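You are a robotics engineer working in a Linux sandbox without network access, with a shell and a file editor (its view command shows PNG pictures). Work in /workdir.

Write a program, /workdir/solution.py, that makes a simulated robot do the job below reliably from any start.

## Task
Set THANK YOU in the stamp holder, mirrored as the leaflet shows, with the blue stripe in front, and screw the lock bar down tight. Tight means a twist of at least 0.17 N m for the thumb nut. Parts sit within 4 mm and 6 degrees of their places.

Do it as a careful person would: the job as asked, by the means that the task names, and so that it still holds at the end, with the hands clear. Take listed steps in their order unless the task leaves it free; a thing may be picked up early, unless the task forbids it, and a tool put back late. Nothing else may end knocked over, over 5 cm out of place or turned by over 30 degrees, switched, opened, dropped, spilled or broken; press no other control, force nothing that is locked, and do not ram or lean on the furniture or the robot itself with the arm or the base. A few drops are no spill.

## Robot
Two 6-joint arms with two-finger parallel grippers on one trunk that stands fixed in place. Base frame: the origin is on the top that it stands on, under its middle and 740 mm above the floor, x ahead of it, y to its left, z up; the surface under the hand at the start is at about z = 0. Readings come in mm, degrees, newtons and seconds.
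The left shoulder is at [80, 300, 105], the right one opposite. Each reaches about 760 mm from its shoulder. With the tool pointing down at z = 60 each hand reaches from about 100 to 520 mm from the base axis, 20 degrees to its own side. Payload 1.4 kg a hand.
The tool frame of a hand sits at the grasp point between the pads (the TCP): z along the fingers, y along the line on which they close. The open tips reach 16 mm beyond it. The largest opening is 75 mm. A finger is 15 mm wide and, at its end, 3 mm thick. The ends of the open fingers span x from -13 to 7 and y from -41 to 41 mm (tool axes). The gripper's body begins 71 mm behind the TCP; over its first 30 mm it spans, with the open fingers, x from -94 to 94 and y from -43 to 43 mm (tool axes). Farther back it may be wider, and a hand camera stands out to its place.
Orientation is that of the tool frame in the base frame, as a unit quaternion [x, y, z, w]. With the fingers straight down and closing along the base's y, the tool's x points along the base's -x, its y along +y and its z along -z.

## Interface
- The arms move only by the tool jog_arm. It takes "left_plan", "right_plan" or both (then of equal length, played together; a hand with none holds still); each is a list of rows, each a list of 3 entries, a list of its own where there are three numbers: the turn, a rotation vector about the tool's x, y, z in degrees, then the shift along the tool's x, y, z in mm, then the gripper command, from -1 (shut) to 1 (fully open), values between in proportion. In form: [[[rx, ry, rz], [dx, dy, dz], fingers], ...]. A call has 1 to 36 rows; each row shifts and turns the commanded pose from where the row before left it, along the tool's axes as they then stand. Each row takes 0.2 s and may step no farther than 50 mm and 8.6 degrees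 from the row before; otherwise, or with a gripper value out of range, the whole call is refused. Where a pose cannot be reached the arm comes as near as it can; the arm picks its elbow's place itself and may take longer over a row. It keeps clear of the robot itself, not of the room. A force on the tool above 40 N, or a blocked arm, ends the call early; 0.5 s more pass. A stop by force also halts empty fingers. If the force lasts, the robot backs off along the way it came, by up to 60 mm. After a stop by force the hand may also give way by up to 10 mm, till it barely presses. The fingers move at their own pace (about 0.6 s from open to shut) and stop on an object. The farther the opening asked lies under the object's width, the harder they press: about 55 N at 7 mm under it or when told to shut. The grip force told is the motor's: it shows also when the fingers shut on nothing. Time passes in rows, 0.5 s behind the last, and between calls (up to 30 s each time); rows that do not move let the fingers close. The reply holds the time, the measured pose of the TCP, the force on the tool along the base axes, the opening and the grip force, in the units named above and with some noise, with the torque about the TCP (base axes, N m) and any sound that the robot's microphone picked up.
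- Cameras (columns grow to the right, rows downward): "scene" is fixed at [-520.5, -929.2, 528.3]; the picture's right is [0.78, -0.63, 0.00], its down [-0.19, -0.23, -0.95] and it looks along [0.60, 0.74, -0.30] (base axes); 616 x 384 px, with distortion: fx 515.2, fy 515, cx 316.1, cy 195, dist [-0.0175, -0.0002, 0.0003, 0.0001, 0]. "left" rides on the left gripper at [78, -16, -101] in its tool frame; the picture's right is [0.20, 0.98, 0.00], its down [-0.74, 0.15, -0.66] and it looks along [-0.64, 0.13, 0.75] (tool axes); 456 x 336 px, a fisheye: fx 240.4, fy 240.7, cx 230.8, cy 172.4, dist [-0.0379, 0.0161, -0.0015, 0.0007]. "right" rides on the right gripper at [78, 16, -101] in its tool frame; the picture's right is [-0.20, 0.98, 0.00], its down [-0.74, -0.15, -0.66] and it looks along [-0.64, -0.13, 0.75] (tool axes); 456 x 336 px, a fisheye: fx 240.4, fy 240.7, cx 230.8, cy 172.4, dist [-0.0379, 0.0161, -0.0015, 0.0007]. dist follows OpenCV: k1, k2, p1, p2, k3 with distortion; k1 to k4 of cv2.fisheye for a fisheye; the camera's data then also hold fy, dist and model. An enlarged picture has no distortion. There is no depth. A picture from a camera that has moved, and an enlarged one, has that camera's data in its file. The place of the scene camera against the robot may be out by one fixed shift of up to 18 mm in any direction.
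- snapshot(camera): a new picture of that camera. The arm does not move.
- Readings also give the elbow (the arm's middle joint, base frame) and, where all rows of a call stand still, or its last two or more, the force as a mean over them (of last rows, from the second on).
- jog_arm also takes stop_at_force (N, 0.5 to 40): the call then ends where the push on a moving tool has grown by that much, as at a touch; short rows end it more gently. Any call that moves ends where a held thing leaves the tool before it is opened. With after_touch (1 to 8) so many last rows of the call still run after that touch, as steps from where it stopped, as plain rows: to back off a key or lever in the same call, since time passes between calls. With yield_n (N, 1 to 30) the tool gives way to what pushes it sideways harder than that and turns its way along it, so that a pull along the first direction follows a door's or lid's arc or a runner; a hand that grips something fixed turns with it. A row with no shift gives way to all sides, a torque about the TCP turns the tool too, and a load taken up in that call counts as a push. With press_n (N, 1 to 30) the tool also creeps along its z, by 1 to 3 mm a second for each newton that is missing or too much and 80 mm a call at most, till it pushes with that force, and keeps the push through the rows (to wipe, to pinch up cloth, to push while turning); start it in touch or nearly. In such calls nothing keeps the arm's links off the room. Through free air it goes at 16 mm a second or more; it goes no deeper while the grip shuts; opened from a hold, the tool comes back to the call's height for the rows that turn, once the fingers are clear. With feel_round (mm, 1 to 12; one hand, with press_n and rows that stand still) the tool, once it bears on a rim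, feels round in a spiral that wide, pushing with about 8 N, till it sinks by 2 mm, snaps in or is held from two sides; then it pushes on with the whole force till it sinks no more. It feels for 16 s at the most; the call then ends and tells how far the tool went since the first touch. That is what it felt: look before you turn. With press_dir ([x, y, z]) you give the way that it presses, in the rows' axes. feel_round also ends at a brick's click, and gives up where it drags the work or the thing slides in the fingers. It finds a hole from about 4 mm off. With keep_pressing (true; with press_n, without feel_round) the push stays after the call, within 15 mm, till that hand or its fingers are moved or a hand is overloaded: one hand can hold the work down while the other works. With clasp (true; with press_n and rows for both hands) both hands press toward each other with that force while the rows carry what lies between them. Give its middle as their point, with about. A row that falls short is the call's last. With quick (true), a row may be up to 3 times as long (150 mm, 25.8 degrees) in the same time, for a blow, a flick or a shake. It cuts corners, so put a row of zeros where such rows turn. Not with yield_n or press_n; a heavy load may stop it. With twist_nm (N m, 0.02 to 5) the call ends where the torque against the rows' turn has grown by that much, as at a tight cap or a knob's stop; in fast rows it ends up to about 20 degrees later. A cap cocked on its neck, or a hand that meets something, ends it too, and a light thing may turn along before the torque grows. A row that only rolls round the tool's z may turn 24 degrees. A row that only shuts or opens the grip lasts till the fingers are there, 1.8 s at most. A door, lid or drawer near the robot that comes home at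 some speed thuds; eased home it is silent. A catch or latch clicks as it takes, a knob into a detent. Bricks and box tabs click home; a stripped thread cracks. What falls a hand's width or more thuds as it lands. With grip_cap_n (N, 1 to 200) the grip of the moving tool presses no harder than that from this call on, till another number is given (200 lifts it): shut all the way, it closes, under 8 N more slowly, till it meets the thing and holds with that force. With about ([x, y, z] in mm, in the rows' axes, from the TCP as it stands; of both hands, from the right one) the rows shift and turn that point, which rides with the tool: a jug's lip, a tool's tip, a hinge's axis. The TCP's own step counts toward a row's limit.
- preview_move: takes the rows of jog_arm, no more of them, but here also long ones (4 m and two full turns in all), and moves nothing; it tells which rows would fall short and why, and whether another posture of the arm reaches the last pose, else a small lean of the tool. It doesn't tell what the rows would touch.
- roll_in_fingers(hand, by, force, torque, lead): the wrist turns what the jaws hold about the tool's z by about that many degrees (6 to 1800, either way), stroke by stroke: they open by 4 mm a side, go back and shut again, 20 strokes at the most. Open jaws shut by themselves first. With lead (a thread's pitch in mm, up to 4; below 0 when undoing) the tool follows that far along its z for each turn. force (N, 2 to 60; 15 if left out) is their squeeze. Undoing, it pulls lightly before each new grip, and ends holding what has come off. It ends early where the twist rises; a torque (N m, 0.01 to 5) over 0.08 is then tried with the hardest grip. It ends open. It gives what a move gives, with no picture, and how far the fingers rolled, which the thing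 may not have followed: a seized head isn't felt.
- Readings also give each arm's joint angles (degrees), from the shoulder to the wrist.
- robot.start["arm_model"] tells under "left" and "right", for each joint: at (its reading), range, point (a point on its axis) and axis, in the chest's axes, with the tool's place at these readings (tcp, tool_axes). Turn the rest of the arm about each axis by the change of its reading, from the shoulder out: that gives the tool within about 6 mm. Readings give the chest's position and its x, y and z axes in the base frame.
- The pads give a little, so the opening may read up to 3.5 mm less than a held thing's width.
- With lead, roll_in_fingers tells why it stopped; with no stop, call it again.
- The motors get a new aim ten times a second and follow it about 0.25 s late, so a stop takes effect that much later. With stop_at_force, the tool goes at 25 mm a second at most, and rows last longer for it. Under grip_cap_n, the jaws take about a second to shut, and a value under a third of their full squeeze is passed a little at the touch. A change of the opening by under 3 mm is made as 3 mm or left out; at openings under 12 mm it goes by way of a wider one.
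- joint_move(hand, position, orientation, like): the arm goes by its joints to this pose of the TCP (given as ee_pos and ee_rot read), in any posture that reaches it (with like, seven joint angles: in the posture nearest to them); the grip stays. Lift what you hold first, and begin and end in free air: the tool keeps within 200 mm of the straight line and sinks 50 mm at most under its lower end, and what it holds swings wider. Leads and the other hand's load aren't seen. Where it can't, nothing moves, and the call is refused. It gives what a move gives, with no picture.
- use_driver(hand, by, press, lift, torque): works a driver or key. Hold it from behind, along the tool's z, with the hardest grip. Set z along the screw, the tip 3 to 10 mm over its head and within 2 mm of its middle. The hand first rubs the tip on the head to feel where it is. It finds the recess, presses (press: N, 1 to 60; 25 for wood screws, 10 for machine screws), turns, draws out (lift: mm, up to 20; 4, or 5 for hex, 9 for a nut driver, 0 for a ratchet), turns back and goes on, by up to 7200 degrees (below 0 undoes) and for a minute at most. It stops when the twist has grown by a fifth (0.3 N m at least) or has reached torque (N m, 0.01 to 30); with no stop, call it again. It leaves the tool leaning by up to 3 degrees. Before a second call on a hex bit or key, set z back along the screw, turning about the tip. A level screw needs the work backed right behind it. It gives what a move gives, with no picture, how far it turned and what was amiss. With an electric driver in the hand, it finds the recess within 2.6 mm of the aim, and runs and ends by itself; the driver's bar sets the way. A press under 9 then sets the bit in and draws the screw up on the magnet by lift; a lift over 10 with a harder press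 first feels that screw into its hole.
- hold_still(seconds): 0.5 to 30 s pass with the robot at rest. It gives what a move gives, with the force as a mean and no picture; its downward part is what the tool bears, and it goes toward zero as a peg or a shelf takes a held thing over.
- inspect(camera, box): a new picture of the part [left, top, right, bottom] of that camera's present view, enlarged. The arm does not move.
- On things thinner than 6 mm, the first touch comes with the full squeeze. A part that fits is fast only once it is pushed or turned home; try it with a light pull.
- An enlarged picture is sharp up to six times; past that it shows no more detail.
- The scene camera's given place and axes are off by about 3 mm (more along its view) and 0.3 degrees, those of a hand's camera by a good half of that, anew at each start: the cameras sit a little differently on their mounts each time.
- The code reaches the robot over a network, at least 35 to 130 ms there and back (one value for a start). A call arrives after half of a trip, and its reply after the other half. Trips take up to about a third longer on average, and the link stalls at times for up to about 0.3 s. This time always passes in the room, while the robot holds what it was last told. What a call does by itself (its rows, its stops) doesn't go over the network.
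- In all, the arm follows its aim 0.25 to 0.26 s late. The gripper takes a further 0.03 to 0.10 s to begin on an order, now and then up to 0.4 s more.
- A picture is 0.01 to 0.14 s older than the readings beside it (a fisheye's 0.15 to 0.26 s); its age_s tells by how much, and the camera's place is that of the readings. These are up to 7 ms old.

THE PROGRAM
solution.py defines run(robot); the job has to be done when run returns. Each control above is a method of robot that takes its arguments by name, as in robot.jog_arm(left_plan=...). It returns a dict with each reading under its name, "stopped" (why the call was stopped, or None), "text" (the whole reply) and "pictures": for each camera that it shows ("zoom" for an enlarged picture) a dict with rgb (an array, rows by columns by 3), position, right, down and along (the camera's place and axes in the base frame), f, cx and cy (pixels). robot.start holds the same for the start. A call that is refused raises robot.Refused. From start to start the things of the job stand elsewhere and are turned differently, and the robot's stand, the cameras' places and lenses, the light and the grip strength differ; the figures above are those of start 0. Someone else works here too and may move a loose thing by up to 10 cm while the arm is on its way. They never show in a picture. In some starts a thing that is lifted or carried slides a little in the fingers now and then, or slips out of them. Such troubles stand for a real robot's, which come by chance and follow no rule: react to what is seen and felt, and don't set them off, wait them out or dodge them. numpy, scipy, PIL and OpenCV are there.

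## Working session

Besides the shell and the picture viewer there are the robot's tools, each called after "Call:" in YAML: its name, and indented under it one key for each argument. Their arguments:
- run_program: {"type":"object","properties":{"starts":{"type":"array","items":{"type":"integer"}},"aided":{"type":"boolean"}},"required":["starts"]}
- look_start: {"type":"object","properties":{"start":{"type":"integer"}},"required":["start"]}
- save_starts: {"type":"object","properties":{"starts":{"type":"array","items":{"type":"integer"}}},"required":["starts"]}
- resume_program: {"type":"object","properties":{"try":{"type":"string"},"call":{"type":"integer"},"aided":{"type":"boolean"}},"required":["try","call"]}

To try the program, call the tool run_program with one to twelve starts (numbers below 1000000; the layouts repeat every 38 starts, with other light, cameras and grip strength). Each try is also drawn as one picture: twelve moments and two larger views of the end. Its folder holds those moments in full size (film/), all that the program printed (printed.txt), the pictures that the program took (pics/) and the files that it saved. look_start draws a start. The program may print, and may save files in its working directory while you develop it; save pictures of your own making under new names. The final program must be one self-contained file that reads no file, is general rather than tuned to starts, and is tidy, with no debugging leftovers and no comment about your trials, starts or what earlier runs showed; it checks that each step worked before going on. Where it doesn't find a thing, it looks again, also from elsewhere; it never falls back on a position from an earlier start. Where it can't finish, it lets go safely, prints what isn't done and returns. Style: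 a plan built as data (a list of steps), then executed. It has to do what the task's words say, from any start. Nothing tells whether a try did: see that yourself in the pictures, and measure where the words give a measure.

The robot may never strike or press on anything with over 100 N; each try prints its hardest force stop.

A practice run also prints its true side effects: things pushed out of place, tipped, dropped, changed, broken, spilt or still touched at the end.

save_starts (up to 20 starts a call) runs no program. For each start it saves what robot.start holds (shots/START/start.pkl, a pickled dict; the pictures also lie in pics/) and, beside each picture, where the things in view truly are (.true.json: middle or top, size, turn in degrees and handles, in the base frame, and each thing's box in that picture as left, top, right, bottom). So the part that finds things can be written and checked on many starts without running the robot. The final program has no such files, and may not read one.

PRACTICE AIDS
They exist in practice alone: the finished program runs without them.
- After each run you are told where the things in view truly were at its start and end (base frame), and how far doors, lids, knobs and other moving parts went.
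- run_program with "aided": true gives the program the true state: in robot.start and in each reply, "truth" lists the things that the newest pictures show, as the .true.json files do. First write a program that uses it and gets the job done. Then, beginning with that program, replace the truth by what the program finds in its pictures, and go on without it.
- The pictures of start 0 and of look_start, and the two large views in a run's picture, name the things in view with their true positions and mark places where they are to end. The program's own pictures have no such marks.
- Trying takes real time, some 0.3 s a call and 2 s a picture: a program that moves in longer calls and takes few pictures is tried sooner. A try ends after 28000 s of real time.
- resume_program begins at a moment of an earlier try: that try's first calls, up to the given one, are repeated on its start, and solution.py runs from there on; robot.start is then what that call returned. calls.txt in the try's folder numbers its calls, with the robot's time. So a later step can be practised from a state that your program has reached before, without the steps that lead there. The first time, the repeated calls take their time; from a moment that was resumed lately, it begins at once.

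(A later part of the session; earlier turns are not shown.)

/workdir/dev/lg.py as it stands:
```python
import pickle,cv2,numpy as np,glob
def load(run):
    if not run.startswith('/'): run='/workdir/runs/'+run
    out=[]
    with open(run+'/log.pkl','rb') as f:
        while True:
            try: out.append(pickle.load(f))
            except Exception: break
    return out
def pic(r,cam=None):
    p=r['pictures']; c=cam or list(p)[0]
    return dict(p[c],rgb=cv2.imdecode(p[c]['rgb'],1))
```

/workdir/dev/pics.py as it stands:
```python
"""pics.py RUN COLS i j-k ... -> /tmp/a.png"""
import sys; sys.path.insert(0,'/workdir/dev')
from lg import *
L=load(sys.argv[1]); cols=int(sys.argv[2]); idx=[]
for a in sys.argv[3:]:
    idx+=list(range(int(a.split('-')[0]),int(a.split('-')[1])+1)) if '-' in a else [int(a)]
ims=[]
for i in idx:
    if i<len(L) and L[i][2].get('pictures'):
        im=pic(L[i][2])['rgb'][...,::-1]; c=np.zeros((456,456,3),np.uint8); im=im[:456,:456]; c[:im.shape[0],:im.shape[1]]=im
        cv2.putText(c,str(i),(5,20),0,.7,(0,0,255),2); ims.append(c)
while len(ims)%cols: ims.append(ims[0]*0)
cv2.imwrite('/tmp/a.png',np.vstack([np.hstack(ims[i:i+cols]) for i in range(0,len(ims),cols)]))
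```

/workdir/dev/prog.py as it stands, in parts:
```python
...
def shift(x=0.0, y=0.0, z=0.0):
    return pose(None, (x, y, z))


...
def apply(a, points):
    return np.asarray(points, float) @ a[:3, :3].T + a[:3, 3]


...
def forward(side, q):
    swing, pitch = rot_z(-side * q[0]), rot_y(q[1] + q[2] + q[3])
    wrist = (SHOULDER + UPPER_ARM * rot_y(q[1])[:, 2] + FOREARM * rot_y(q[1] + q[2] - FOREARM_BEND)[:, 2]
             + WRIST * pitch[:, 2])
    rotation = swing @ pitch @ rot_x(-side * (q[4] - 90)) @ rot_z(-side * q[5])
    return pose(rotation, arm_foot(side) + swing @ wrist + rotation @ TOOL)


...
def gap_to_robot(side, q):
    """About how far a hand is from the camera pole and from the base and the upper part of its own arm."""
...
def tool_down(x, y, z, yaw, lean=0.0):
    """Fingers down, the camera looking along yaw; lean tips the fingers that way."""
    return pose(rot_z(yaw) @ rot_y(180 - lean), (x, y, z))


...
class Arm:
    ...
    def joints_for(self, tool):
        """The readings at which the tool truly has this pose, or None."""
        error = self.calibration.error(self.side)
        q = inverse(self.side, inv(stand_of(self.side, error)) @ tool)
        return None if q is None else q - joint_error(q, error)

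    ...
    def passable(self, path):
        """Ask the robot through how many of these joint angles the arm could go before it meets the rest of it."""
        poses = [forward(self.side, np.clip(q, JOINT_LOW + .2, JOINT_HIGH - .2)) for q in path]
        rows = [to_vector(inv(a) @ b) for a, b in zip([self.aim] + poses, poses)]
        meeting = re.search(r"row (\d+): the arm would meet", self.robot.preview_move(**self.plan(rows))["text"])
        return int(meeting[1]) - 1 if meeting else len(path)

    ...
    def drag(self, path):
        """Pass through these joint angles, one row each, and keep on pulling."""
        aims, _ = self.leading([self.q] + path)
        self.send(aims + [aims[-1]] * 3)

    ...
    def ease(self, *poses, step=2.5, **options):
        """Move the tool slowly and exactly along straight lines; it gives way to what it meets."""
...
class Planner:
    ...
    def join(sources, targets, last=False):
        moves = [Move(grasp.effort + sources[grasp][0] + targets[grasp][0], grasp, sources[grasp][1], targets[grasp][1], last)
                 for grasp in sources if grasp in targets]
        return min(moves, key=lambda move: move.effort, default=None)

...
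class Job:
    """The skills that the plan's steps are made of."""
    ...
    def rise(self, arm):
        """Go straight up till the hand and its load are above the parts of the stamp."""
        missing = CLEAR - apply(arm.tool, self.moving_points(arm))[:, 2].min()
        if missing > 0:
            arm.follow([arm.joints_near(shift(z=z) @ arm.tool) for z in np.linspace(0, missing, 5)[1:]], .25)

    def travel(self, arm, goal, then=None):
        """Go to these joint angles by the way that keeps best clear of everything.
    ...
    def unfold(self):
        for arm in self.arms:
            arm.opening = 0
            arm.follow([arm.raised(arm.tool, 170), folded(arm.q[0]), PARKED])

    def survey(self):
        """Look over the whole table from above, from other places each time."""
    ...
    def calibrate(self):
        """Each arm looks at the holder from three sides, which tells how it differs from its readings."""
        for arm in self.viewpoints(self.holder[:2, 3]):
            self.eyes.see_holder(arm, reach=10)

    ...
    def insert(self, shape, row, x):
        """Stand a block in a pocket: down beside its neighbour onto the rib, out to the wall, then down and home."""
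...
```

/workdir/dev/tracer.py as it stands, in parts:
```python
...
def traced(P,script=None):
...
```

```bash
cd /workdir; echo == 34; grep -a -v 'stops so far' runs/033_start34/out.txt | cut -c1-260 | sed -n '/turn the blue/,$p' | head -60; echo == 9;  sed -n '/set N/,/RECOVER/p' runs/033_start9/out.txt | cut -c1-150 | head -48
```

```text
== 34
 134  153 ===== turn the blue stripe to the front
 134  153  stroke left (0, 70)
 138  161   holder 0.58 0.78 s1.7 [0.1 0.2 0.2 0.2 1.1 0.5]
 146  185   holder 0.58 0.77 s0.5 [ 0.   0.1 -0.2  0.6  0.7  0.2]
 146  185 ===== set T
 146  185 move T right turn 180 lean 0 (44 177 14) -> (279 -62 -99) effort 0.5 last
 152  195   blocked 30 32
 152  195 move T right turn 180 lean -10 (44 177 14) -> (279 -62 -99) effort 0.7 last
 154  196   blocked 30 32
 154  196 move T left turn 0 lean 10 (44 177 14) -> (279 -62 -99) effort 3.4 last
 159  199   blocked 31 32
 159  199 move T left turn 0 lean 0 (44 177 14) -> (279 -62 -99) effort 4.9 last
 161  200   blocked 30 32
 161  200 move T right turn 0 lean 20 (44 177 14) -> (335 -100 0) effort 0.3 DETOUR
 166  203   blocked 29 32
 167  203   blocked 28 32
 168  203   blocked 28 32
 169  203   blocked 26 32
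 170  203   blocked 29 32
 171  203   blocked 28 32
 172  203   blocked 29 32
 172  203 move T right turn 90 lean 10 (44 177 14) -> (335 -100 0) effort 0.9 DETOUR
 174  205   blocked 28 32
 175  205   blocked 22 32
 176  205   blocked 19 32
 177  205   blocked 19 32
 178  205   blocked 25 32
 179  205   blocked 23 32
 180  205   blocked 23 32
 180  205 move T right turn 180 lean -20 (44 177 14) -> (335 -100 -90) effort 1.4 DETOUR
 182  206   blocked 30 32
 182  206 move T right turn 0 lean 10 (44 177 14) -> (335 -100 -60) effort 1.3 DETOUR
 184  208   blocked 29 32
 185  208   blocked 27 32
 186  208   blocked 28 32
 187  208   blocked 20 32
 188  208   blocked 27 32
 189  208   blocked 27 32
 190  208   blocked 25 32
 190  208 move T right turn 0 lean 30 (44 177 14) -> (335 -100 0) effort 2.0 DETOUR
 192  209   blocked 30 32
 192  209 move T right turn 90 lean 20 (44 177 14) -> (335 -100 -90) effort 2.5 DETOUR
 194  210   blocked 30 32
 194  210 move T right turn 180 lean -30 (44 177 14) -> (160 25 180) effort 2.7 DETOUR
 196  211   blocked 29 32
 197  211   blocked 28 32
 198  211   blocked 28 32
 199  211   blocked 26 32
 200  211   blocked 28 32
 201  211   blocked 27 32
 202  211   blocked 28 32
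 202  211 move T right turn 90 lean 30 (44 177 14) -> (335 -100 -90) effort 5.1 DETOUR
 204  213   blocked 30 32
 204  213 move T left turn 0 lean -10 (44 177 14) -> (160 25 -90) effort 6.7 DETOUR
 209  217   blocked 30 32
 209  217 move T left turn 180 lean 10 (44 177 14) -> (160 -50 30) effort 6.6 DETOUR
 211  219   blocked 31 32
 211  219 move T left turn 180 lean 20 (44 177 14) -> (285 -150 120) effort 7.1 DETOUR
 213  220   blocked 30 32
 213  220 move T left turn -90 lean 0 (44 177 14) -> (160 -50 -30) effort 7.0 DETOUR
== 9
 230  317 ===== set N
 230  317 move N left turn 0 lean 10 (408 250 62) -> (291 33 -96) effort 0.0 last
 241  331   measure 0.60 1.00 s1.6 [ 0.  -0.9 -0.5  0.5  0.4  0.7]
 243  339  took w22.9 [-0.  -0.1 -0.  -0.1 -0.  -1.1]
 249  351   load 0.43 0.74 s0.0 [ 0.4  1.4 -0.3 -2.2  0.3  1.6] [ 0.1  0.5 -0.3 -0.8  0.4  0.5]
 250  351   holder 0.53 0.74 s0.6 [ 0.1 -0.  -0.   0.3 -0.3  0.2]
 251  351  blocks A 1.2 UNSEEN a[1 22 29 y0 t0]
 252  355   at [ -0.4   0.4   0.5 -26.3  17.6  49.9]
 253  355   load 0.47 0.74 s0.0 [ 0.2  0.6 -0.2 -1.1 -0.1  0.9] [ 0.1  0.8 -0.3 -1.2  0.4  0.8]
 254  355   holder 0.53 0.74 s0.4 [ 0.  -0.   0.   0.2  0.2  0. ]
 255  361   at [ -0.2   0.4   0.3 -25.6  18.7  27.2]
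 257  371   at [ -0.3   0.5   0.3 -23.7  20.3  18. ]
 258  376   at [  0.3  -0.    0.3 -24.9  22.3  54.6]
 259  376   load 0.44 0.71 s0.0 [ 0.6 -1.   0.1  1.5  0.5 -0.6] [ 0.2  0.4 -0.4 -0.7  0.6  0.8]
 260  376   holder 0.53 0.76 s0.3 [ 0.1 -0.   0.   0.   0.2  0.2]
 261  376  blocks A 1.2 UNSEEN a[1 22 29 y0 t0]
 262  379   at [ -0.3   0.2  -0.2 -23.2  18.3  49.4]
 263  379   load 0.46 0.73 s0.0 [-0.1  0.5 -0.3 -0.8 -0.3  0.4] [ 0.1  0.6 -0.5 -0.8  0.5  0.8]
 264  379   holder 0.53 0.74 s0.8 [ 0.  -0.  -0.   0.3 -0.5  0.1]
 266  385   at [ -0.2   0.2  -0.3 -20.7  18.3  28.7]
 268  395   at [  0.    0.6  -0.1 -20.3  22.5  11.6]
 271  398   holder 0.46 0.80 s0.9 [ 0.3 -0.1  0.   0.   0.3  0.3]
 272  398  blocks N -19.3 n[-19 21 29 y180 t0]
 272  398 ===== set K
 272  398 move K left turn 0 lean 10 (338 185 64) -> (293 53 -96) effort 0.0 last
 279  410   measure 0.54 1.00 s1.8 [-0.2 -1.  -0.   0.4 -0.1  0.1]
 282  422  took w23.1 [ 0.2 -0.  -0.1  0.3  0.1  0.3]
 287  431   load 0.44 0.69 s0.0 [ 0.5  0.9  0.2 -1.3  0.6  0.5] [ 0.1  0.4 -0.  -0.6  0.6 -0. ]
 288  431   holder 0.55 0.72 s0.6 [-0.  -0.1 -0.   0.5 -0.2  0.1]
 289  431  blocks N -19.3 UNSEEN n[-19 21 29 y180 t0]
 290  435   at [ -0.6   0.6   0.4 -45.2  16.   49.4]
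 291  435   load 0.42 0.73 s0.0 [ 0.3  4.7  0.8 -3.7 -0.4  1.5] [ 0.2  5.1  0.2 -4.   0.3  1.2]
 292  435   holder 0.54 0.66 s0.6 [-0.  -0.1 -0.  -0.1 -0.4  0.2]
 293  441   at [ -0.1   0.2   0.2 -46.1  19.   27.1]
 295  451   at [ -0.6   1.1   0.4 -43.9  17.7  18.9]
 296  456   at [  0.5  -0.1   0.5 -45.2  22.8  55.9]
 297  456   load 0.42 0.73 s0.0 [-1.3 -1.6 -1.1 -3.3 -1.7  2.9] [-0.3  3.4 -0.1 -6.7 -1.   3.8]
set K: it has shifted in the fingers
 297  456 RECOVER
```

```bash
cd /workdir; python - <<'E'
import sys,re,collections; sys.path.insert(0,'dev')
from lg import *
for s in (34,18,8,3,31):
    L=load('033_start%d'%s); c=collections.Counter()
    for i,(n,k,r,_) in enumerate(L):
        if n=='preview_move':
            m=re.search(r'row \d+: (the arm would meet[^;.\n]*)',r['text'])
            if m: c[(list(k)[0][:1],re.sub(r'\d+','N',m[1]))]+=1
    print(s,dict(c))
L=load('033_start34'); print(L[152][2]['text'][:900])
E
grep -a 'stopped\|#2[0-9][0-9]' runs/033_start34/out.txt | grep -a -v 'jog_arm: stops so far\|move: stops so' | cut -c1-300 | head; sed -n '/ 213  220 move/,/ 245 /p' runs/033_start34/out.txt | grep -a -v 'blocked\|: stops so' | cut -c1-200
```

```text
34 {('r', "the arm would meet the robot's body"): 14, ('l', "the arm would meet the robot's body"): 5, ('r', 'the arm would meet the other arm'): 21}
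18 {('r', 'the arm would meet the other arm'): 189, ('l', "the arm would meet the robot's body"): 105}
8 {('r', "the arm would meet the robot's body"): 52, ('l', "the arm would meet the robot's body"): 28}
3 {}
31 {('l', "the arm would meet the robot's body"): 6, ('l', 'the arm would meet the other arm'): 1}
right hand would fall short: row 31, 32 (row 31: the arm would meet the robot's body; short by 47.0 mm and 4.0 degrees; no clear posture reaches the last pose from here; it does with the tool turned by [29.0, 6.0, 1.0] degrees about the base axes)
set T: stopped in row 26 (left hand): the force on the tool passed its limit at 42 N (the readings are from after the stop) (hand on the robot's body); the commanded pose is now the measured one
   #222 hold_still: stops so far: 1, the hardest at 42 N
set T: stopped in row 25 (left hand): the force on the tool passed its limit at 40 N (the readings are from after the stop) (hand on the robot's body); the commanded pose is now the measured one
   #243 hold_still: stops so far: 2, the hardest at 42 N
   #254 hold_still: stops so far: 2, the hardest at 42 N
   #266 hold_still: stops so far: 2, the hardest at 42 N
 213  220 move T left turn -90 lean 0 (44 177 14) -> (160 -50 -30) effort 7.0 DETOUR
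 220  229   measure 0.67 1.00 s1.9 [-0.9 -0.1 -0.1 -0.   0.2  1.4]
set T: stopped in row 26 (left hand): the force on the tool passed its limit at 42 N (the readings are from after the stop) (hand on the robot's body); the commanded pose is now the measured one
 221  235 RECOVER
 224  239 move T right turn 0 lean 40 (46 176 14) -> (160 -50 30) effort 5.6 DETOUR
 230  248 move T left turn 180 lean 0 (46 176 14) -> (160 -50 -150) effort 6.3 DETOUR
 241  262   measure 0.67 1.00 s2.4 [-0.2  1.1  0.1  0.6  0.2  2. ]
set T: stopped in row 25 (left hand): the force on the tool passed its limit at 40 N (the readings are from after the stop) (hand on the robot's body); the commanded pose is now the measured one
 242  269 RECOVER
 245  272 move T left turn -90 lean -10 (45 176 14) -> (285 -150 -90) effort 5.8 DETOUR
```

```bash
cd /workdir; echo == 31; sed -n '/set K/,/set Y/p' runs/033_start31/out.txt | grep -a -v 'holder ' | cut -c1-130 | head -30;  grep -a 'blocks.*K\|rows' runs/033_start31/out.txt | cut -c1-200 | head -12; echo == 28; sed -n '/put the lock bar/,/put the right nut/p' runs/033_start28/out.txt | cut -c1-130 | tail -22; echo == 30; sed -n '/turn the blue/,/set T/p' runs/033_start30/out.txt | grep -a 'stroke\|holder\|turn' | cut -c1-130; echo == 3; grep -a '^[a-z].*:\|NOT THERE' runs/033_start3/out.txt | cut -c1-100 | uniq -c
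```

```text
== 31
 326  516 ===== set K
 326  516 move K left turn 180 lean 10 (379 209 174) -> (385 150 60) effort 0.0 DETOUR
 334  526   measure 0.58 1.00 s1.0 [ 0.2 -0.6  0.6  0.2  0.5  0.4]
 336  535  took w23.0 [ 0.1  0.2 -0.2  0.6  0.   0.8]
 341  543   load 0.53 0.76 s0.0 [-0.5  0.7  0.  -2.5 -1.8 -1.5] [-0.1  0.5  0.  -1.5 -1.6 -0.4]
 345  553   at [384.6 149.   -0.2]
 347  556 move K left turn 0 lean 10 (385 149 60) -> (351 79 -77) effort 0.0 last
 355  569   measure 0.56 1.00 s2.7 [-0.1 -1.4 -0.6  1.4  0.6 -1. ]
 357  577  took w23.0 [-0.2 -0.1  0.   0.6 -0.1  0.9]
 362  587   load 0.48 0.71 s0.0 [-0.4  1.2 -0.5 -3.4  0.9  0.8] [-0.1  0.5 -0.2 -2.1  1.1 -0.3]
 364  587  blocks N -19.5 UNSEEN n[-19 21 29 y0 t0]
 365  591   at [ -0.2   0.4   0.2 -43.6  19.8  50.5]
 366  591   load 0.48 0.70 s0.0 [ 0.5 -0.7  0.1  0.8  0.4 -0.2] [-0.   0.2 -0.2 -1.7  1.3 -0.3]
 369  597   at [ -0.2   0.3  -0.1 -42.1  16.4  27.1]
 371  606   at [ -0.    0.1   0.1 -38.6  22.9  11.5]
 375  610  blocks K -40.3 k[-40 21 29 y0 t0]
 375  610 ===== set Y
 375  610  blocks K -40.3 k[-40 21 29 y0 t0]
 520  878 ===== check both rows
 524  878  blocks T 41.1 UNSEEN t[41 22 29 y0 t0] H 20.6 UNSEEN h[20 21 29 y180 t0] A 0.1 UNSEEN a[1 21 29 y0 t0] N -19.5 UNSEEN n[-19 21 29 y-2 t0] K -40.0 k[-40 21 29 y0 t0]
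== 28
 536  888  took w16.3 [-0.1 -0.  -0.  -0.2 -0.   0.4]
 541  896   load 0.48 0.72 s0.0 [ 0.5 -0.6 -0.3  3.1 -0.2 -1.7] [ 0.  -0.1 -0.2  1.2 -0.4  0.5]
 542  896   holder 0.50 0.50 s1.1 [ 1.  -0.3  0.1  0.1  0.1  0.1]
 543  902   at [-0.2  0.1  0.1 -0.5 -0.4 44.6]
 544  905   at [-0.1 -0.  -0.1  0.4 -0.9 36. ]
 544  905   rubbed tcp z 58.1 TRUE bar[0 -3 65 y-179 t1]
 545  909   at [ 0.2  0.2 -0.2 -0.8  0.4 35.1]
 546  909   load 0.52 0.72 s0.0 [ 3.3 -0.2  0.2 -0.4  0.3 -0.8] [ 0.1 -0.3 -0.2  0.9 -0.3 -0. ]
 548  912 ===== press the lock bar down
 557  959   rubbed tcp z 57.5 TRUE bar[-1 -0 41 y180 t1]
press the lock bar down: it does not go down
 560  963 RECOVER
 573 1015   rubbed tcp z 57.1 TRUE bar[-1 -0 41 y180 t1]
press the lock bar down: it does not go down
 575 1019 RECOVER
 586 1067   rubbed tcp z 57.2 TRUE bar[-1 -0 41 y180 t1]
press the lock bar down: it does not go down
 589 1071 RECOVER
 603 1125   rubbed tcp z 57.2 TRUE bar[-1 -0 41 y180 t1]
press the lock bar down: it does not go down
 605 1129 RECOVER
 609 1134 ===== put the right nut on
== 30
 131  152 ===== turn the blue stripe to the front
 131  152 move T right turn 0 lean 10 (281 -4 103) -> (185 25 60) effort 0.0 DETOUR
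 153  187 move bar right turn 0 lean -10 (470 -50 -87) -> (360 -200 -30) effort 3.1 DETOUR
turn the blue stripe to the front: the grip missed it
 170  221 move bar right turn 0 lean 20 (473 -50 92) -> (410 -225 -30) effort 3.4 DETOUR
 194  273  stroke left (180, 350)
 203  286   holder 0.59 0.78 s1.5 [-0.3 -0.2 -0.  -0.1 -0.8  0.9]
turn the blue stripe to the front: the holder is not where it was
== 3
      1  324  478 NOT THERE Y
      1  408  635 NOT THERE U
      1  512  812 NOT THERE bar
      1  626  928 NOT THERE bar
      1  737 1041 NOT THERE bar
      1  850 1153 NOT THERE bar
      1  972 1269 NOT THERE bar
      1 1082 1379 NOT THERE bar
```

```bash
cd /workdir; echo == 31; sed -n '/check both rows/,$p' runs/033_start31/out.txt | grep -a -v 'holder \|blocked' | cut -c1-150 | awk 'NR<45' ; echo == 3;  sed -n '/put the lock bar/,$p' runs/033_start3/out.txt | grep -a -v 'find_holder' | cut -c1-330 | head -5; python dev/pics.py 033_start28 4 541-546 548-552; cp /tmp/a.png /tmp/b.png; python dev/pics.py 033_start3 4 503-512
```

```text
== 31
 520  878 ===== check both rows
 522  878  blocks Y 21.3 y[21 -22 29 y0 t0] O 1.2 o[1 -22 29 y0 t0] U -19.0 u[-19 -22 29 y0 t0] heart 41.5 heart[-40 -23 29 y0 t0] heart[41 -22 29 y0 
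 524  878  blocks T 41.1 UNSEEN t[41 22 29 y0 t0] H 20.6 UNSEEN h[20 21 29 y180 t0] A 0.1 UNSEEN a[1 21 29 y0 t0] N -19.5 UNSEEN n[-19 21 29 y-2 t0] K
 530  887  blocks T 41.0 t[41 22 29 y0 t0] H 20.9 h[20 21 29 y180 t0] A 0.8 a[1 21 29 y0 t0] N -19.4 n[-19 21 29 y-2 t0]
 530  887 ===== put the lock bar on
 530  887 move bar right turn 180 lean 30 (479 52 -99) -> (339 36 -77) effort 39.7 last
 543  900 NOT THERE bar
 651 1014 move bar right turn 0 lean 40 (480 51 81) -> (260 -25 120) effort 31.8 DETOUR
 658 1021 NOT THERE bar
 761 1134 move bar right turn 0 lean 40 (480 52 81) -> (260 -25 120) effort 36.8 DETOUR
 769 1142 NOT THERE bar
 875 1256 move bar right turn 0 lean 40 (480 53 81) -> (260 -25 120) effort 28.0 DETOUR
 883 1263 NOT THERE bar
 977 1370 move bar right turn 0 lean 40 (481 51 81) -> (260 -25 120) effort 38.2 DETOUR
 984 1377 NOT THERE bar
1093 1491 move bar right turn 0 lean 40 (480 52 81) -> (260 -25 120) effort 31.4 DETOUR
1101 1498 NOT THERE bar
1200 1607 move bar right turn 0 lean 40 (480 53 81) -> (260 -25 120) effort 36.8 DETOUR
1207 1614 NOT THERE bar
1312 1726 move bar right turn 180 lean 30 (479 53 -99) -> (339 37 -77) effort 37.1 last
1321 1733 NOT THERE bar
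1419 1842 move bar right turn 180 lean 30 (479 53 -99) -> (339 37 -77) effort 35.9 last
1427 1849 NOT THERE bar
1535 1960 move bar right turn 180 lean 30 (480 52 -99) -> (339 37 -77) effort 38.9 last
1544 1967 NOT THERE bar
1648 2080 move bar right turn 180 lean 30 (480 53 -99) -> (339 37 -77) effort 39.0 last
1657 2086 NOT THERE bar
1760 2199 move bar right turn 0 lean 40 (479 53 81) -> (260 -25 120) effort 31.0 DETOUR
1767 2206 NOT THERE bar
1864 2315 move bar right turn 0 lean 40 (479 53 81) -> (260 -25 120) effort 32.9 DETOUR
1871 2322 NOT THERE bar
1975 2429 move bar right turn 180 lean 30 (479 53 -99) -> (339 37 -77) effort 33.8 last
1983 2436 NOT THERE bar
2084 2544 move bar right turn 0 lean 40 (480 53 81) -> (260 -25 120) effort 31.5 DETOUR
2091 2550 NOT THERE bar
2196 2662 move bar right turn 0 lean 40 (480 53 81) -> (260 -25 120) effort 31.0 DETOUR
2203 2668 NOT THERE bar
2302 2778 move bar right turn 0 lean 40 (480 52 81) -> (260 -25 120) effort 37.4 DETOUR
2309 2784 NOT THERE bar
2412 2893 move bar right turn 180 lean 30 (480 53 -99) -> (339 36 -77) effort 38.9 last
2421 2900 NOT THERE bar
2524 3010 move bar right turn 0 lean 40 (479 52 81) -> (260 -25 120) effort 37.1 DETOUR
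2531 3017 NOT THERE bar
2633 3129 move bar right turn 0 lean 40 (480 54 81) -> (260 -25 120) effort 33.9 DETOUR
== 3
 505  803 ===== put the lock bar on
 505  803 move bar left turn 0 lean 40 (472 194 -78) -> (360 225 -30) effort 24.3 DETOUR
 512  812 NOT THERE bar
 618  920 holder (307 108 -90) V(320 369 -90)0.7 A(321 368 91)0.7 L(253 -145 -98)2.6 nut(164 -100 0)1.2 bar(471 196 102)2.7 nut(163 185 -0)4.1 E(321 -143 -87)1.9 pics 276
 618  920 move bar left turn 0 lean 40 (471 196 -78) -> (385 175 -90) effort 31.8 DETOUR
```

View /tmp/b.png

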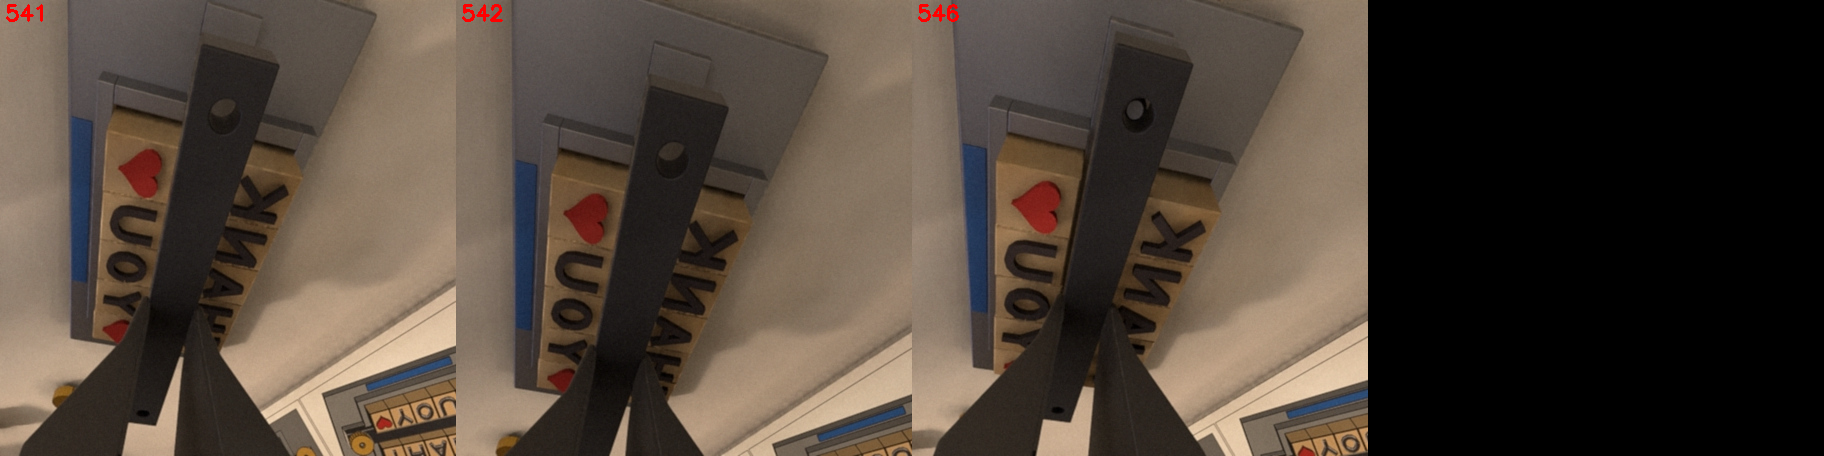

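View /tmp/a.png

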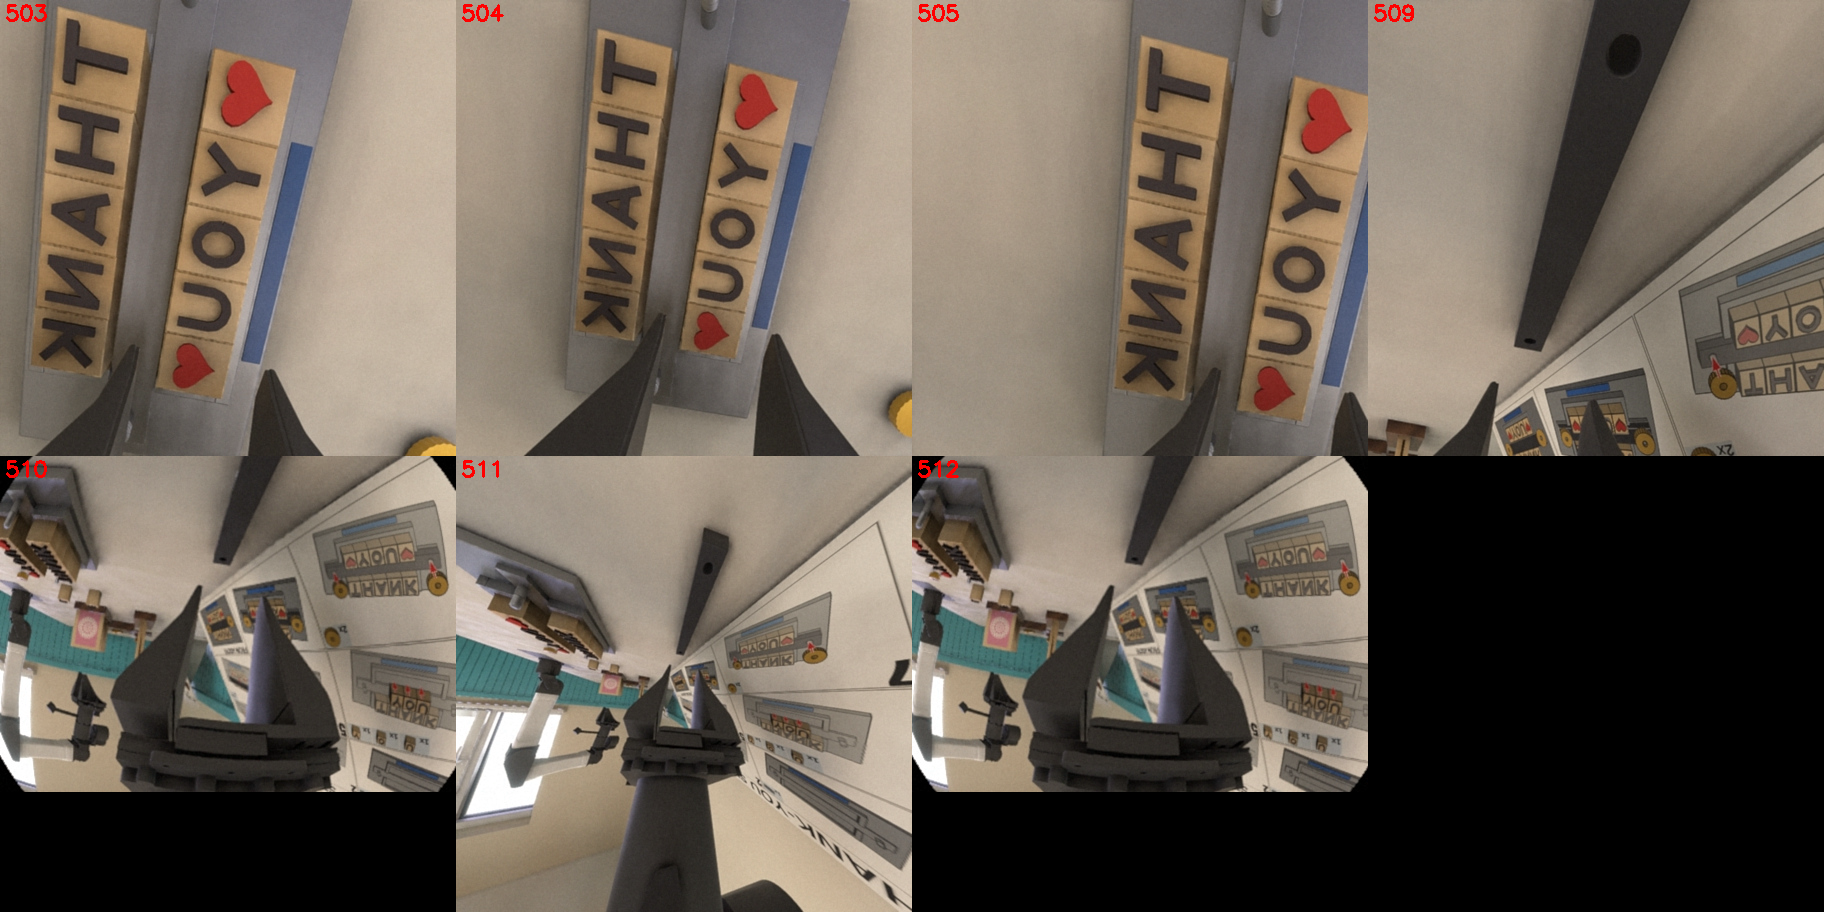

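```bash
cd /workdir; python - <<'E'
import sys,re,collections; sys.path.insert(0,'dev')
from lg import *
import prog as P
np.set_printoptions(precision=1,suppress=True,linewidth=200)
L=load('033_start34')
for i in (219,221,240,242,251,252,253,263,264,265):
    r=L[i][2]
    if 'left_joint angles' in r:
        q=np.delete(r['left_joint angles'],2); T=P.forward(1,q)
        print(i,L[i][0],q,T[:3,3],'x',T[:3,0].round(2),'z',T[:3,2].round(2),'gap %.0f'%P.gap_to_robot(1,q),r['left_force'])
ims=[pic(L[0][2],'scene')['rgb']]
for s in (18,8,28): ims.append(pic(load('033_start%d'%s)[0][2],'scene')['rgb'])
cv2.imwrite('/tmp/b.png',np.vstack([np.hstack([cv2.resize(i,(924,576),interpolation=cv2.INTER_CUBIC) for i in ims[k:k+2]]) for k in (0,2)])[...,::-1])
E
python dev/pics.py 033_start34 4 217-220 238-241 249-252
```

```text
219 jog_arm [ 92.6 -25.  135.1  65.9  87.8  18.7] [ 33.4 166.8  74.4] x [-0.3  1.  -0.1] z [-0.  -0.1 -1. ] gap 29 [0.2, -0.2, 3.9]
221 jog_arm [ 92.4 -25.9 135.5  65.6  87.9  18.9] [ 34.1 166.8  74.4] x [-0.3  1.  -0.1] z [-0.  -0.1 -1. ] gap 28 [-0.3, -2.3, 5.0]
240 jog_arm [113.9 -29.6 137.3  67.8  88.1 -49.8] [ 32.2 168.1  74.3] x [ 1.   0.3 -0.1] z [-0.1 -0.1 -1. ] gap 35 [0.2, -0.7, 4.5]
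242 jog_arm [114.  -32.1 138.2  67.3  88.3 -49.2] [ 32.7 168.9  75.3] x [ 0.9  0.3 -0.1] z [-0.1 -0.1 -1. ] gap 35 [-0.6, 0.2, 7.1]
251 jog_arm [ 89.7 -13.9 131.2  68.9  85.6  15.5] [ 36.2 166.   69.2] x [-0.3  0.9  0.1] z [-0.1  0.1 -1. ] gap 32 [1.7, -2.3, 10.5]
253 jog_arm [ 89.7 -13.6 132.1  68.2  85.7  15.9] [ 36.2 167.9  65. ] x [-0.3  0.9  0.1] z [-0.1  0.1 -1. ] gap 27 [0.2, -5.4, 31.3]
264 jog_arm [122.3 -21.2 136.6  68.2  95.5 -40.5] [ 31.6 172.   65.9] x [0.9 0.3 0.1] z [ 0.1  0.  -1. ] gap 27 [-8.4, 0.2, 33.8]
265 jog_arm [122.4 -21.2 136.6  68.2  95.6 -40.5] [ 31.6 171.9  66. ] x [0.9 0.3 0.1] z [ 0.1  0.  -1. ] gap 27 [-7.4, -0.4, 33.4]
```

View /tmp/b.png

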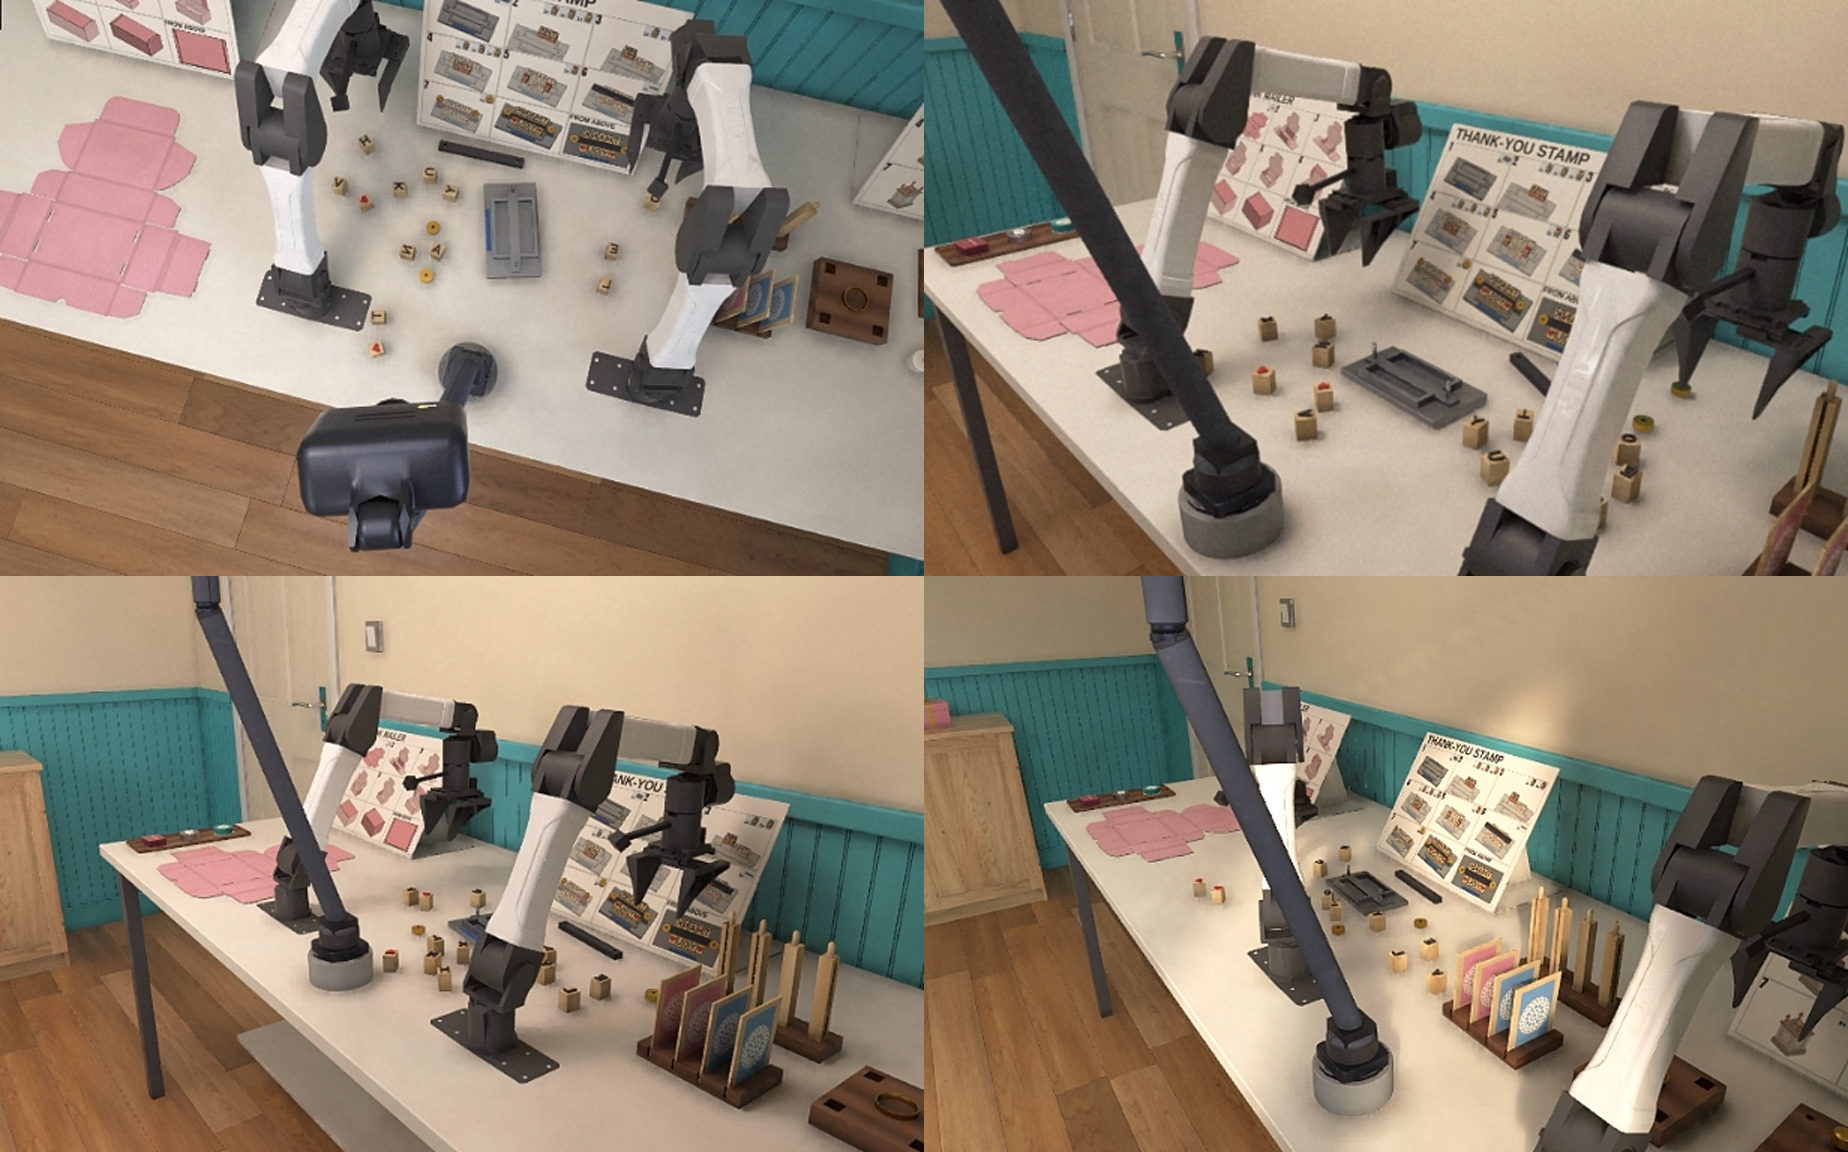

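```bash
cd /workdir; python - <<'E'
import sys,re,collections; sys.path.insert(0,'dev')
from lg import *
import prog as P
np.set_printoptions(precision=2,suppress=True,linewidth=200)
L=load('033_start34')
for i in (251,252,253,254,255,261,262,264,265):
    r=L[i][2]
    if 'left_force' in r: print(i,L[i][0],r['left_ee_pos'],r['left_force'],r['left_ft_torque'],r['left_gripper_width'])
print(L[221][2]['text'][:300])
for t in L[263][2]['truth']: 
    if 'block' in t['name']: print(t['name'],t['centre'],t['size'])
E
python dev/pics.py 033_start34 4 218 220 250 252 263
```

```text
251 jog_arm [36.3, 166.2, 69.3] [1.7, -2.3, 10.5] [0.11, -0.15, -0.05] 34.0
253 jog_arm [36.3, 168.3, 65.0] [0.2, -5.4, 31.3] [0.29, -0.56, -0.14] 34.0
254 hold_still [36.4, 168.3, 65.0] [0.0, -5.8, 31.7] [0.35, -0.59, -0.14] 34.0
255 jog_arm [37.6, 170.0, 80.3] [0.8, -0.1, -0.4] [-0.04, 0.0, -0.04] 34.0
261 jog_arm [29.7, 170.3, 71.2] [-2.1, -0.5, 11.9] [0.21, 0.1, -0.01] 37.3
262 jog_arm [31.1, 171.5, 72.2] [-2.9, -0.1, 4.9] [0.07, 0.07, 0.03] 37.1
264 jog_arm [31.8, 172.0, 66.3] [-8.4, 0.2, 33.8] [0.65, 0.25, 0.13] 37.3
265 jog_arm [31.5, 171.8, 66.3] [-7.4, -0.4, 33.4] [0.69, 0.25, 0.11] 37.3
clock: 234.9
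left_ee_pos: [33.8, 166.6, 74.5]
left_ee_rot: [0.599, 0.8, -0.045, 0.008]
left_force: [-0.3, -2.3, 5.0]
left_ft_torque: [0.11, -0.07, -0.02]
left_gripper_width: 32.9
left_grasp_force: 0.0
left_joint angles: [92.4, -25.9, 0.0, 135.5, 65.6, 87.9, 18.9]
left_elbow: [63.9, 395.0, 342.9]
rig
letter t block [56.0, 176.0, 17.0] [20.0, 24.0, 33.0]
letter h block [367.0, 292.0, 17.0] [20.0, 24.0, 33.0]
letter a block [198.0, 107.0, 17.0] [20.0, 24.0, 33.0]
letter n block [183.0, 159.0, 17.0] [20.0, 24.0, 33.0]
letter k block [296.0, 206.0, 17.0] [20.0, 24.0, 33.0]
heart block [1.0, 162.0, 17.0] [20.0, 24.0, 33.0]
letter y block [312.0, 113.0, 17.0] [20.0, 24.0, 33.0]
letter o block [387.0, -249.0, 17.0] [20.0, 24.0, 33.0]
letter u block [337.0, 160.0, 17.0] [20.0, 24.0, 33.0]
heart block [254.0, 260.0, 17.0] [20.0, 24.0, 33.0]
```

View /tmp/a.png

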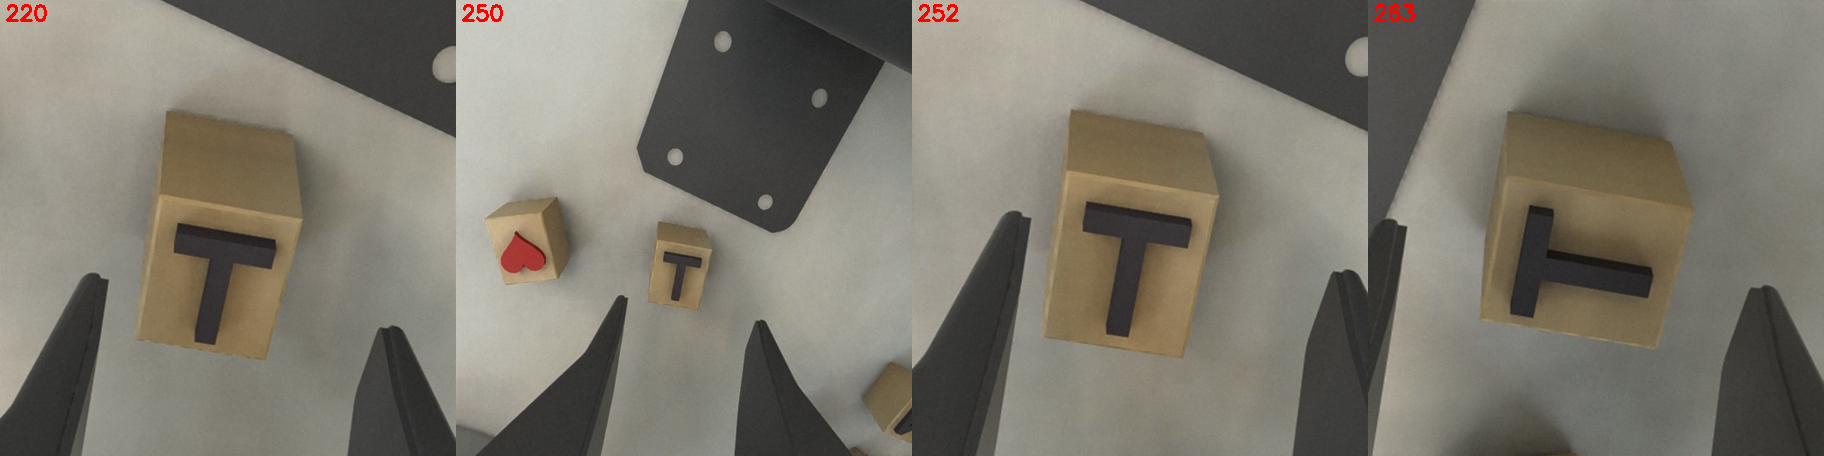

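```bash
cd /workdir; python - <<'E'
import json,glob,numpy as np
for s in range(38):
    T={}
    for f in glob.glob('shots/%d/pics/*.true.json'%s):
        d=json.load(open(f)); d=d if isinstance(d,list) else d.get('things',d)
        for t in d:
            if 'centre' in t: T[(t['name'],tuple(t['centre']))]=t
    o=[]
    for (n,c),t in T.items():
        if not any(k in n for k in ('block','thumb','lock bar')) or n.split()[1] in 'vel': continue
        x,y=c[:2]; dp=np.hypot(x,y); db=np.hypot(x-60,max(abs(abs(y)-300)-100,0))
        if dp<125 or db<100: o.append('%s(%d,%d,%d)%s'%(n.replace('letter ','').replace(' block',''),x,y,t['yaw'],'P%d'%dp if dp<125 else 'B%d'%db))
    if o: print(s,' '.join(o))
E
cat > dev/x_probe.py <<'E'
import numpy as np,contextlib
import prog as P
def script(R):
    job=P.Job(R); job.unfold(); job.survey(); job.calibrate()
    L,Rr=job.arms
    pts=[(L,x,y) for x,y in [(60,215),(60,200),(60,190),(60,180),(60,170),(60,160),(60,150),(60,140),(80,200),(90,200),(100,200),(110,200),(120,200),(30,200),(15,200),(0,200),(85,175),(35,175),(95,165)]]
    pts+=[(Rr,x,y) for x,y in [(60,190),(60,170),(90,200),(110,200)]]+[(L,x,y) for x,y in [(60,400),(60,420),(60,440),(100,400)]]
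    for arm,x,y in pts:
        try:
            arm.opening=0
            az=np.degrees(np.arctan2(y-300*arm.side,x-60))
            done=False
            for roll,lean in ((180-75,0),(0,0),(60,0),(-60,0),(0,-10),(0,20)):
                def T(z): return P.tool_down(x,y,z,az+roll,lean)@P.shift(0,0,-16)
                q=[arm.joints_for(T(z)) for z in (70,5)]
                if min(map(P.joint_room,q))<2: continue
                try: job.travel(arm,q[0])
                except P.Blocked: continue
                arm.ease(T(66),fading=3)
                f0=np.array(arm.reply[arm.name+'_force'])
                for z in np.arange(62,-6,-4):
                    try: arm.drag([arm.joints_for(T(z))])
                    except P.Interrupted as e: print('   int',e); break
                    tip=P.apply(arm.tool,(0,0,16)); f=np.array(arm.reply[arm.name+'_force'])
                    if tip[2]-z>7 or f[2]>16: break
                print('PROBE',arm.name,(x,y),'tip',tip,'cmd',z,'F',f,'read',P.apply(P.forward(arm.side,arm.q),(0,0,16)),roll,lean); done=True
                job.rise(arm); break
            if not done: print('PROBE none',x,y)
        except (P.Trouble,R.Refused) as e: print('PROBE trouble',x,y,e)
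E
cat > solution.py <<'E'
import sys; sys.path.insert(0,'/workdir/dev')
import prog, tracer, x_probe
run=tracer.traced(prog,x_probe.script)
E
```

```text
0 thumb nut(62,-64,60)P89
1 h(154,246,-128)B94
4 k(104,-62,-28)P121
5 o(47,-94,-5)P105
6 t(0,-124,81)P124 k(127,183,51)B69 o(99,-46,161)P109 thumb nut(25,-79,39)P82
8 h(107,-130,-31)B84 heart(78,-23,135)P81
9 h(111,135,-26)B82 o(43,-104,117)P112 heart(109,51,-7)P120
10 heart(109,134,160)B82
11 heart(129,136,14)B94
13 o(71,-129,-137)B71
14 h(126,139,-150)B89 o(83,-77,-123)P113
16 u(123,135,125)B90
17 heart(57,159,124)B41
18 h(134,294,32)B74
19 t(47,92,-95)P103 a(88,-34,56)P94 heart(87,-113,108)B91 thumb nut(115,-171,116)B62
20 heart(100,4,55)P100
21 k(55,154,-73)B46 y(102,-41,-139)P109 thumb nut(127,-126,-83)B99
22 u(91,122,88)B83
23 t(94,42,87)P102 thumb nut(75,-152,-17)B50
26 a(107,125,-87)B88 n(78,49,104)P92 k(152,218,22)B92
27 a(137,-191,-178)B77
31 t(133,-203,35)B73
32 o(156,-184,157)B97
33 a(151,-176,82)B94
34 t(56,176,14)B24 heart(1,162,-149)B70
35 thumb nut(114,-12,-135)P114
```

Call:
run_program:
  starts: [7]
  aided: true

```text
start 7: the program ran to its end; ended at 671 s after 549 calls; force stops 0; side effects: none; picture: runs/034_start7/film.png
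truly, at the start (base frame, mm): stamp holder middle [339.0, -2.0, 21.0], turned -97.0 degrees; letter t block middle [425.0, -150.0, 17.0], turned -177.0 degrees; letter h block middle [452.0, 131.0, 17.0], turned -114.0 degrees; letter a block middle [196.0, 226.0, 17.0], turned 159.0 degrees; letter n block middle [313.0, 160.0, 17.0], turned -15.0 degrees; letter k block middle [242.0, -11.0, 17.0], turned 14.0 degrees; heart block middle [262.0, 149.0, 17.0], turned 102.0 degrees; letter y block middle [146.0, -48.0, 17.0], turned 149.0 degrees; letter o block middle [405.0, -262.0, 17.0], turned -166.0 degrees; letter u block middle [234.0, 305.0, 17.0], turned 163.0 degrees; heart block middle [286.0, -162.0, 17.0], turned 39.0 degrees; lock bar middle [446.0, -34.0, 6.0], turned 100.0 degrees; thumb nut middle [238.0, 48.0, 7.0], turned 99.0 degrees; thumb nut middle [130.0, 24.0, 7.0], turned 71.0 degrees; lantern post middle [435.0, -383.0, 80.0], turned 90.0 degrees; letter v block middle [325.0, 265.0, 17.0], turned -89.0 degrees
truly, at the end (base frame, mm): stamp holder middle [339.0, -2.0, 21.0], turned -97.0 degrees; letter t block middle [425.0, -150.0, 17.0], turned -177.0 degrees; letter h block middle [452.0, 131.0, 17.0], turned -114.0 degrees; letter a block middle [196.0, 226.0, 17.0], turned 159.0 degrees; letter n block middle [313.0, 160.0, 17.0], turned -15.0 degrees; letter k block middle [242.0, -11.0, 17.0], turned 14.0 degrees; heart block middle [262.0, 149.0, 17.0], turned 102.0 degrees; letter y block middle [146.0, -48.0, 17.0], turned 149.0 degrees; letter o block middle [405.0, -262.0, 17.0], turned -166.0 degrees; letter u block middle [234.0, 305.0, 17.0], turned 163.0 degrees; heart block middle [286.0, -162.0, 17.0], turned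 39.0 degrees; lock bar middle [446.0, -34.0, 6.0], turned 100.0 degrees; thumb nut middle [238.0, 48.0, 7.0], turned 99.0 degrees; thumb nut middle [130.0, 24.0, 7.0], turned 71.0 degrees; pink mailer right back ear middle [201.0, 574.0, 2.0], turned to 0.0 degrees (shut 90.0, open 0.0); letter v block middle [325.0, 265.0, 17.0], turned -89.0 degrees
truly, parts that move: pink mailer right back ear turns from 90 (shut) to 0 (open) degrees: 0 at the start, 0 to 0 on the way, 0 at the end; pink mailer right lid wing turns from 90 (shut) to 0 (open) degrees: 0 at the start, 0 to 0 on the way, 0 at the end; pink mailer right inner wall turns from 90 (shut) to 0 (open) degrees: 0 at the start, 0 to 0 on the way, 0 at the end
PROBE trouble 100 400 it found no way there; nothing moved
```

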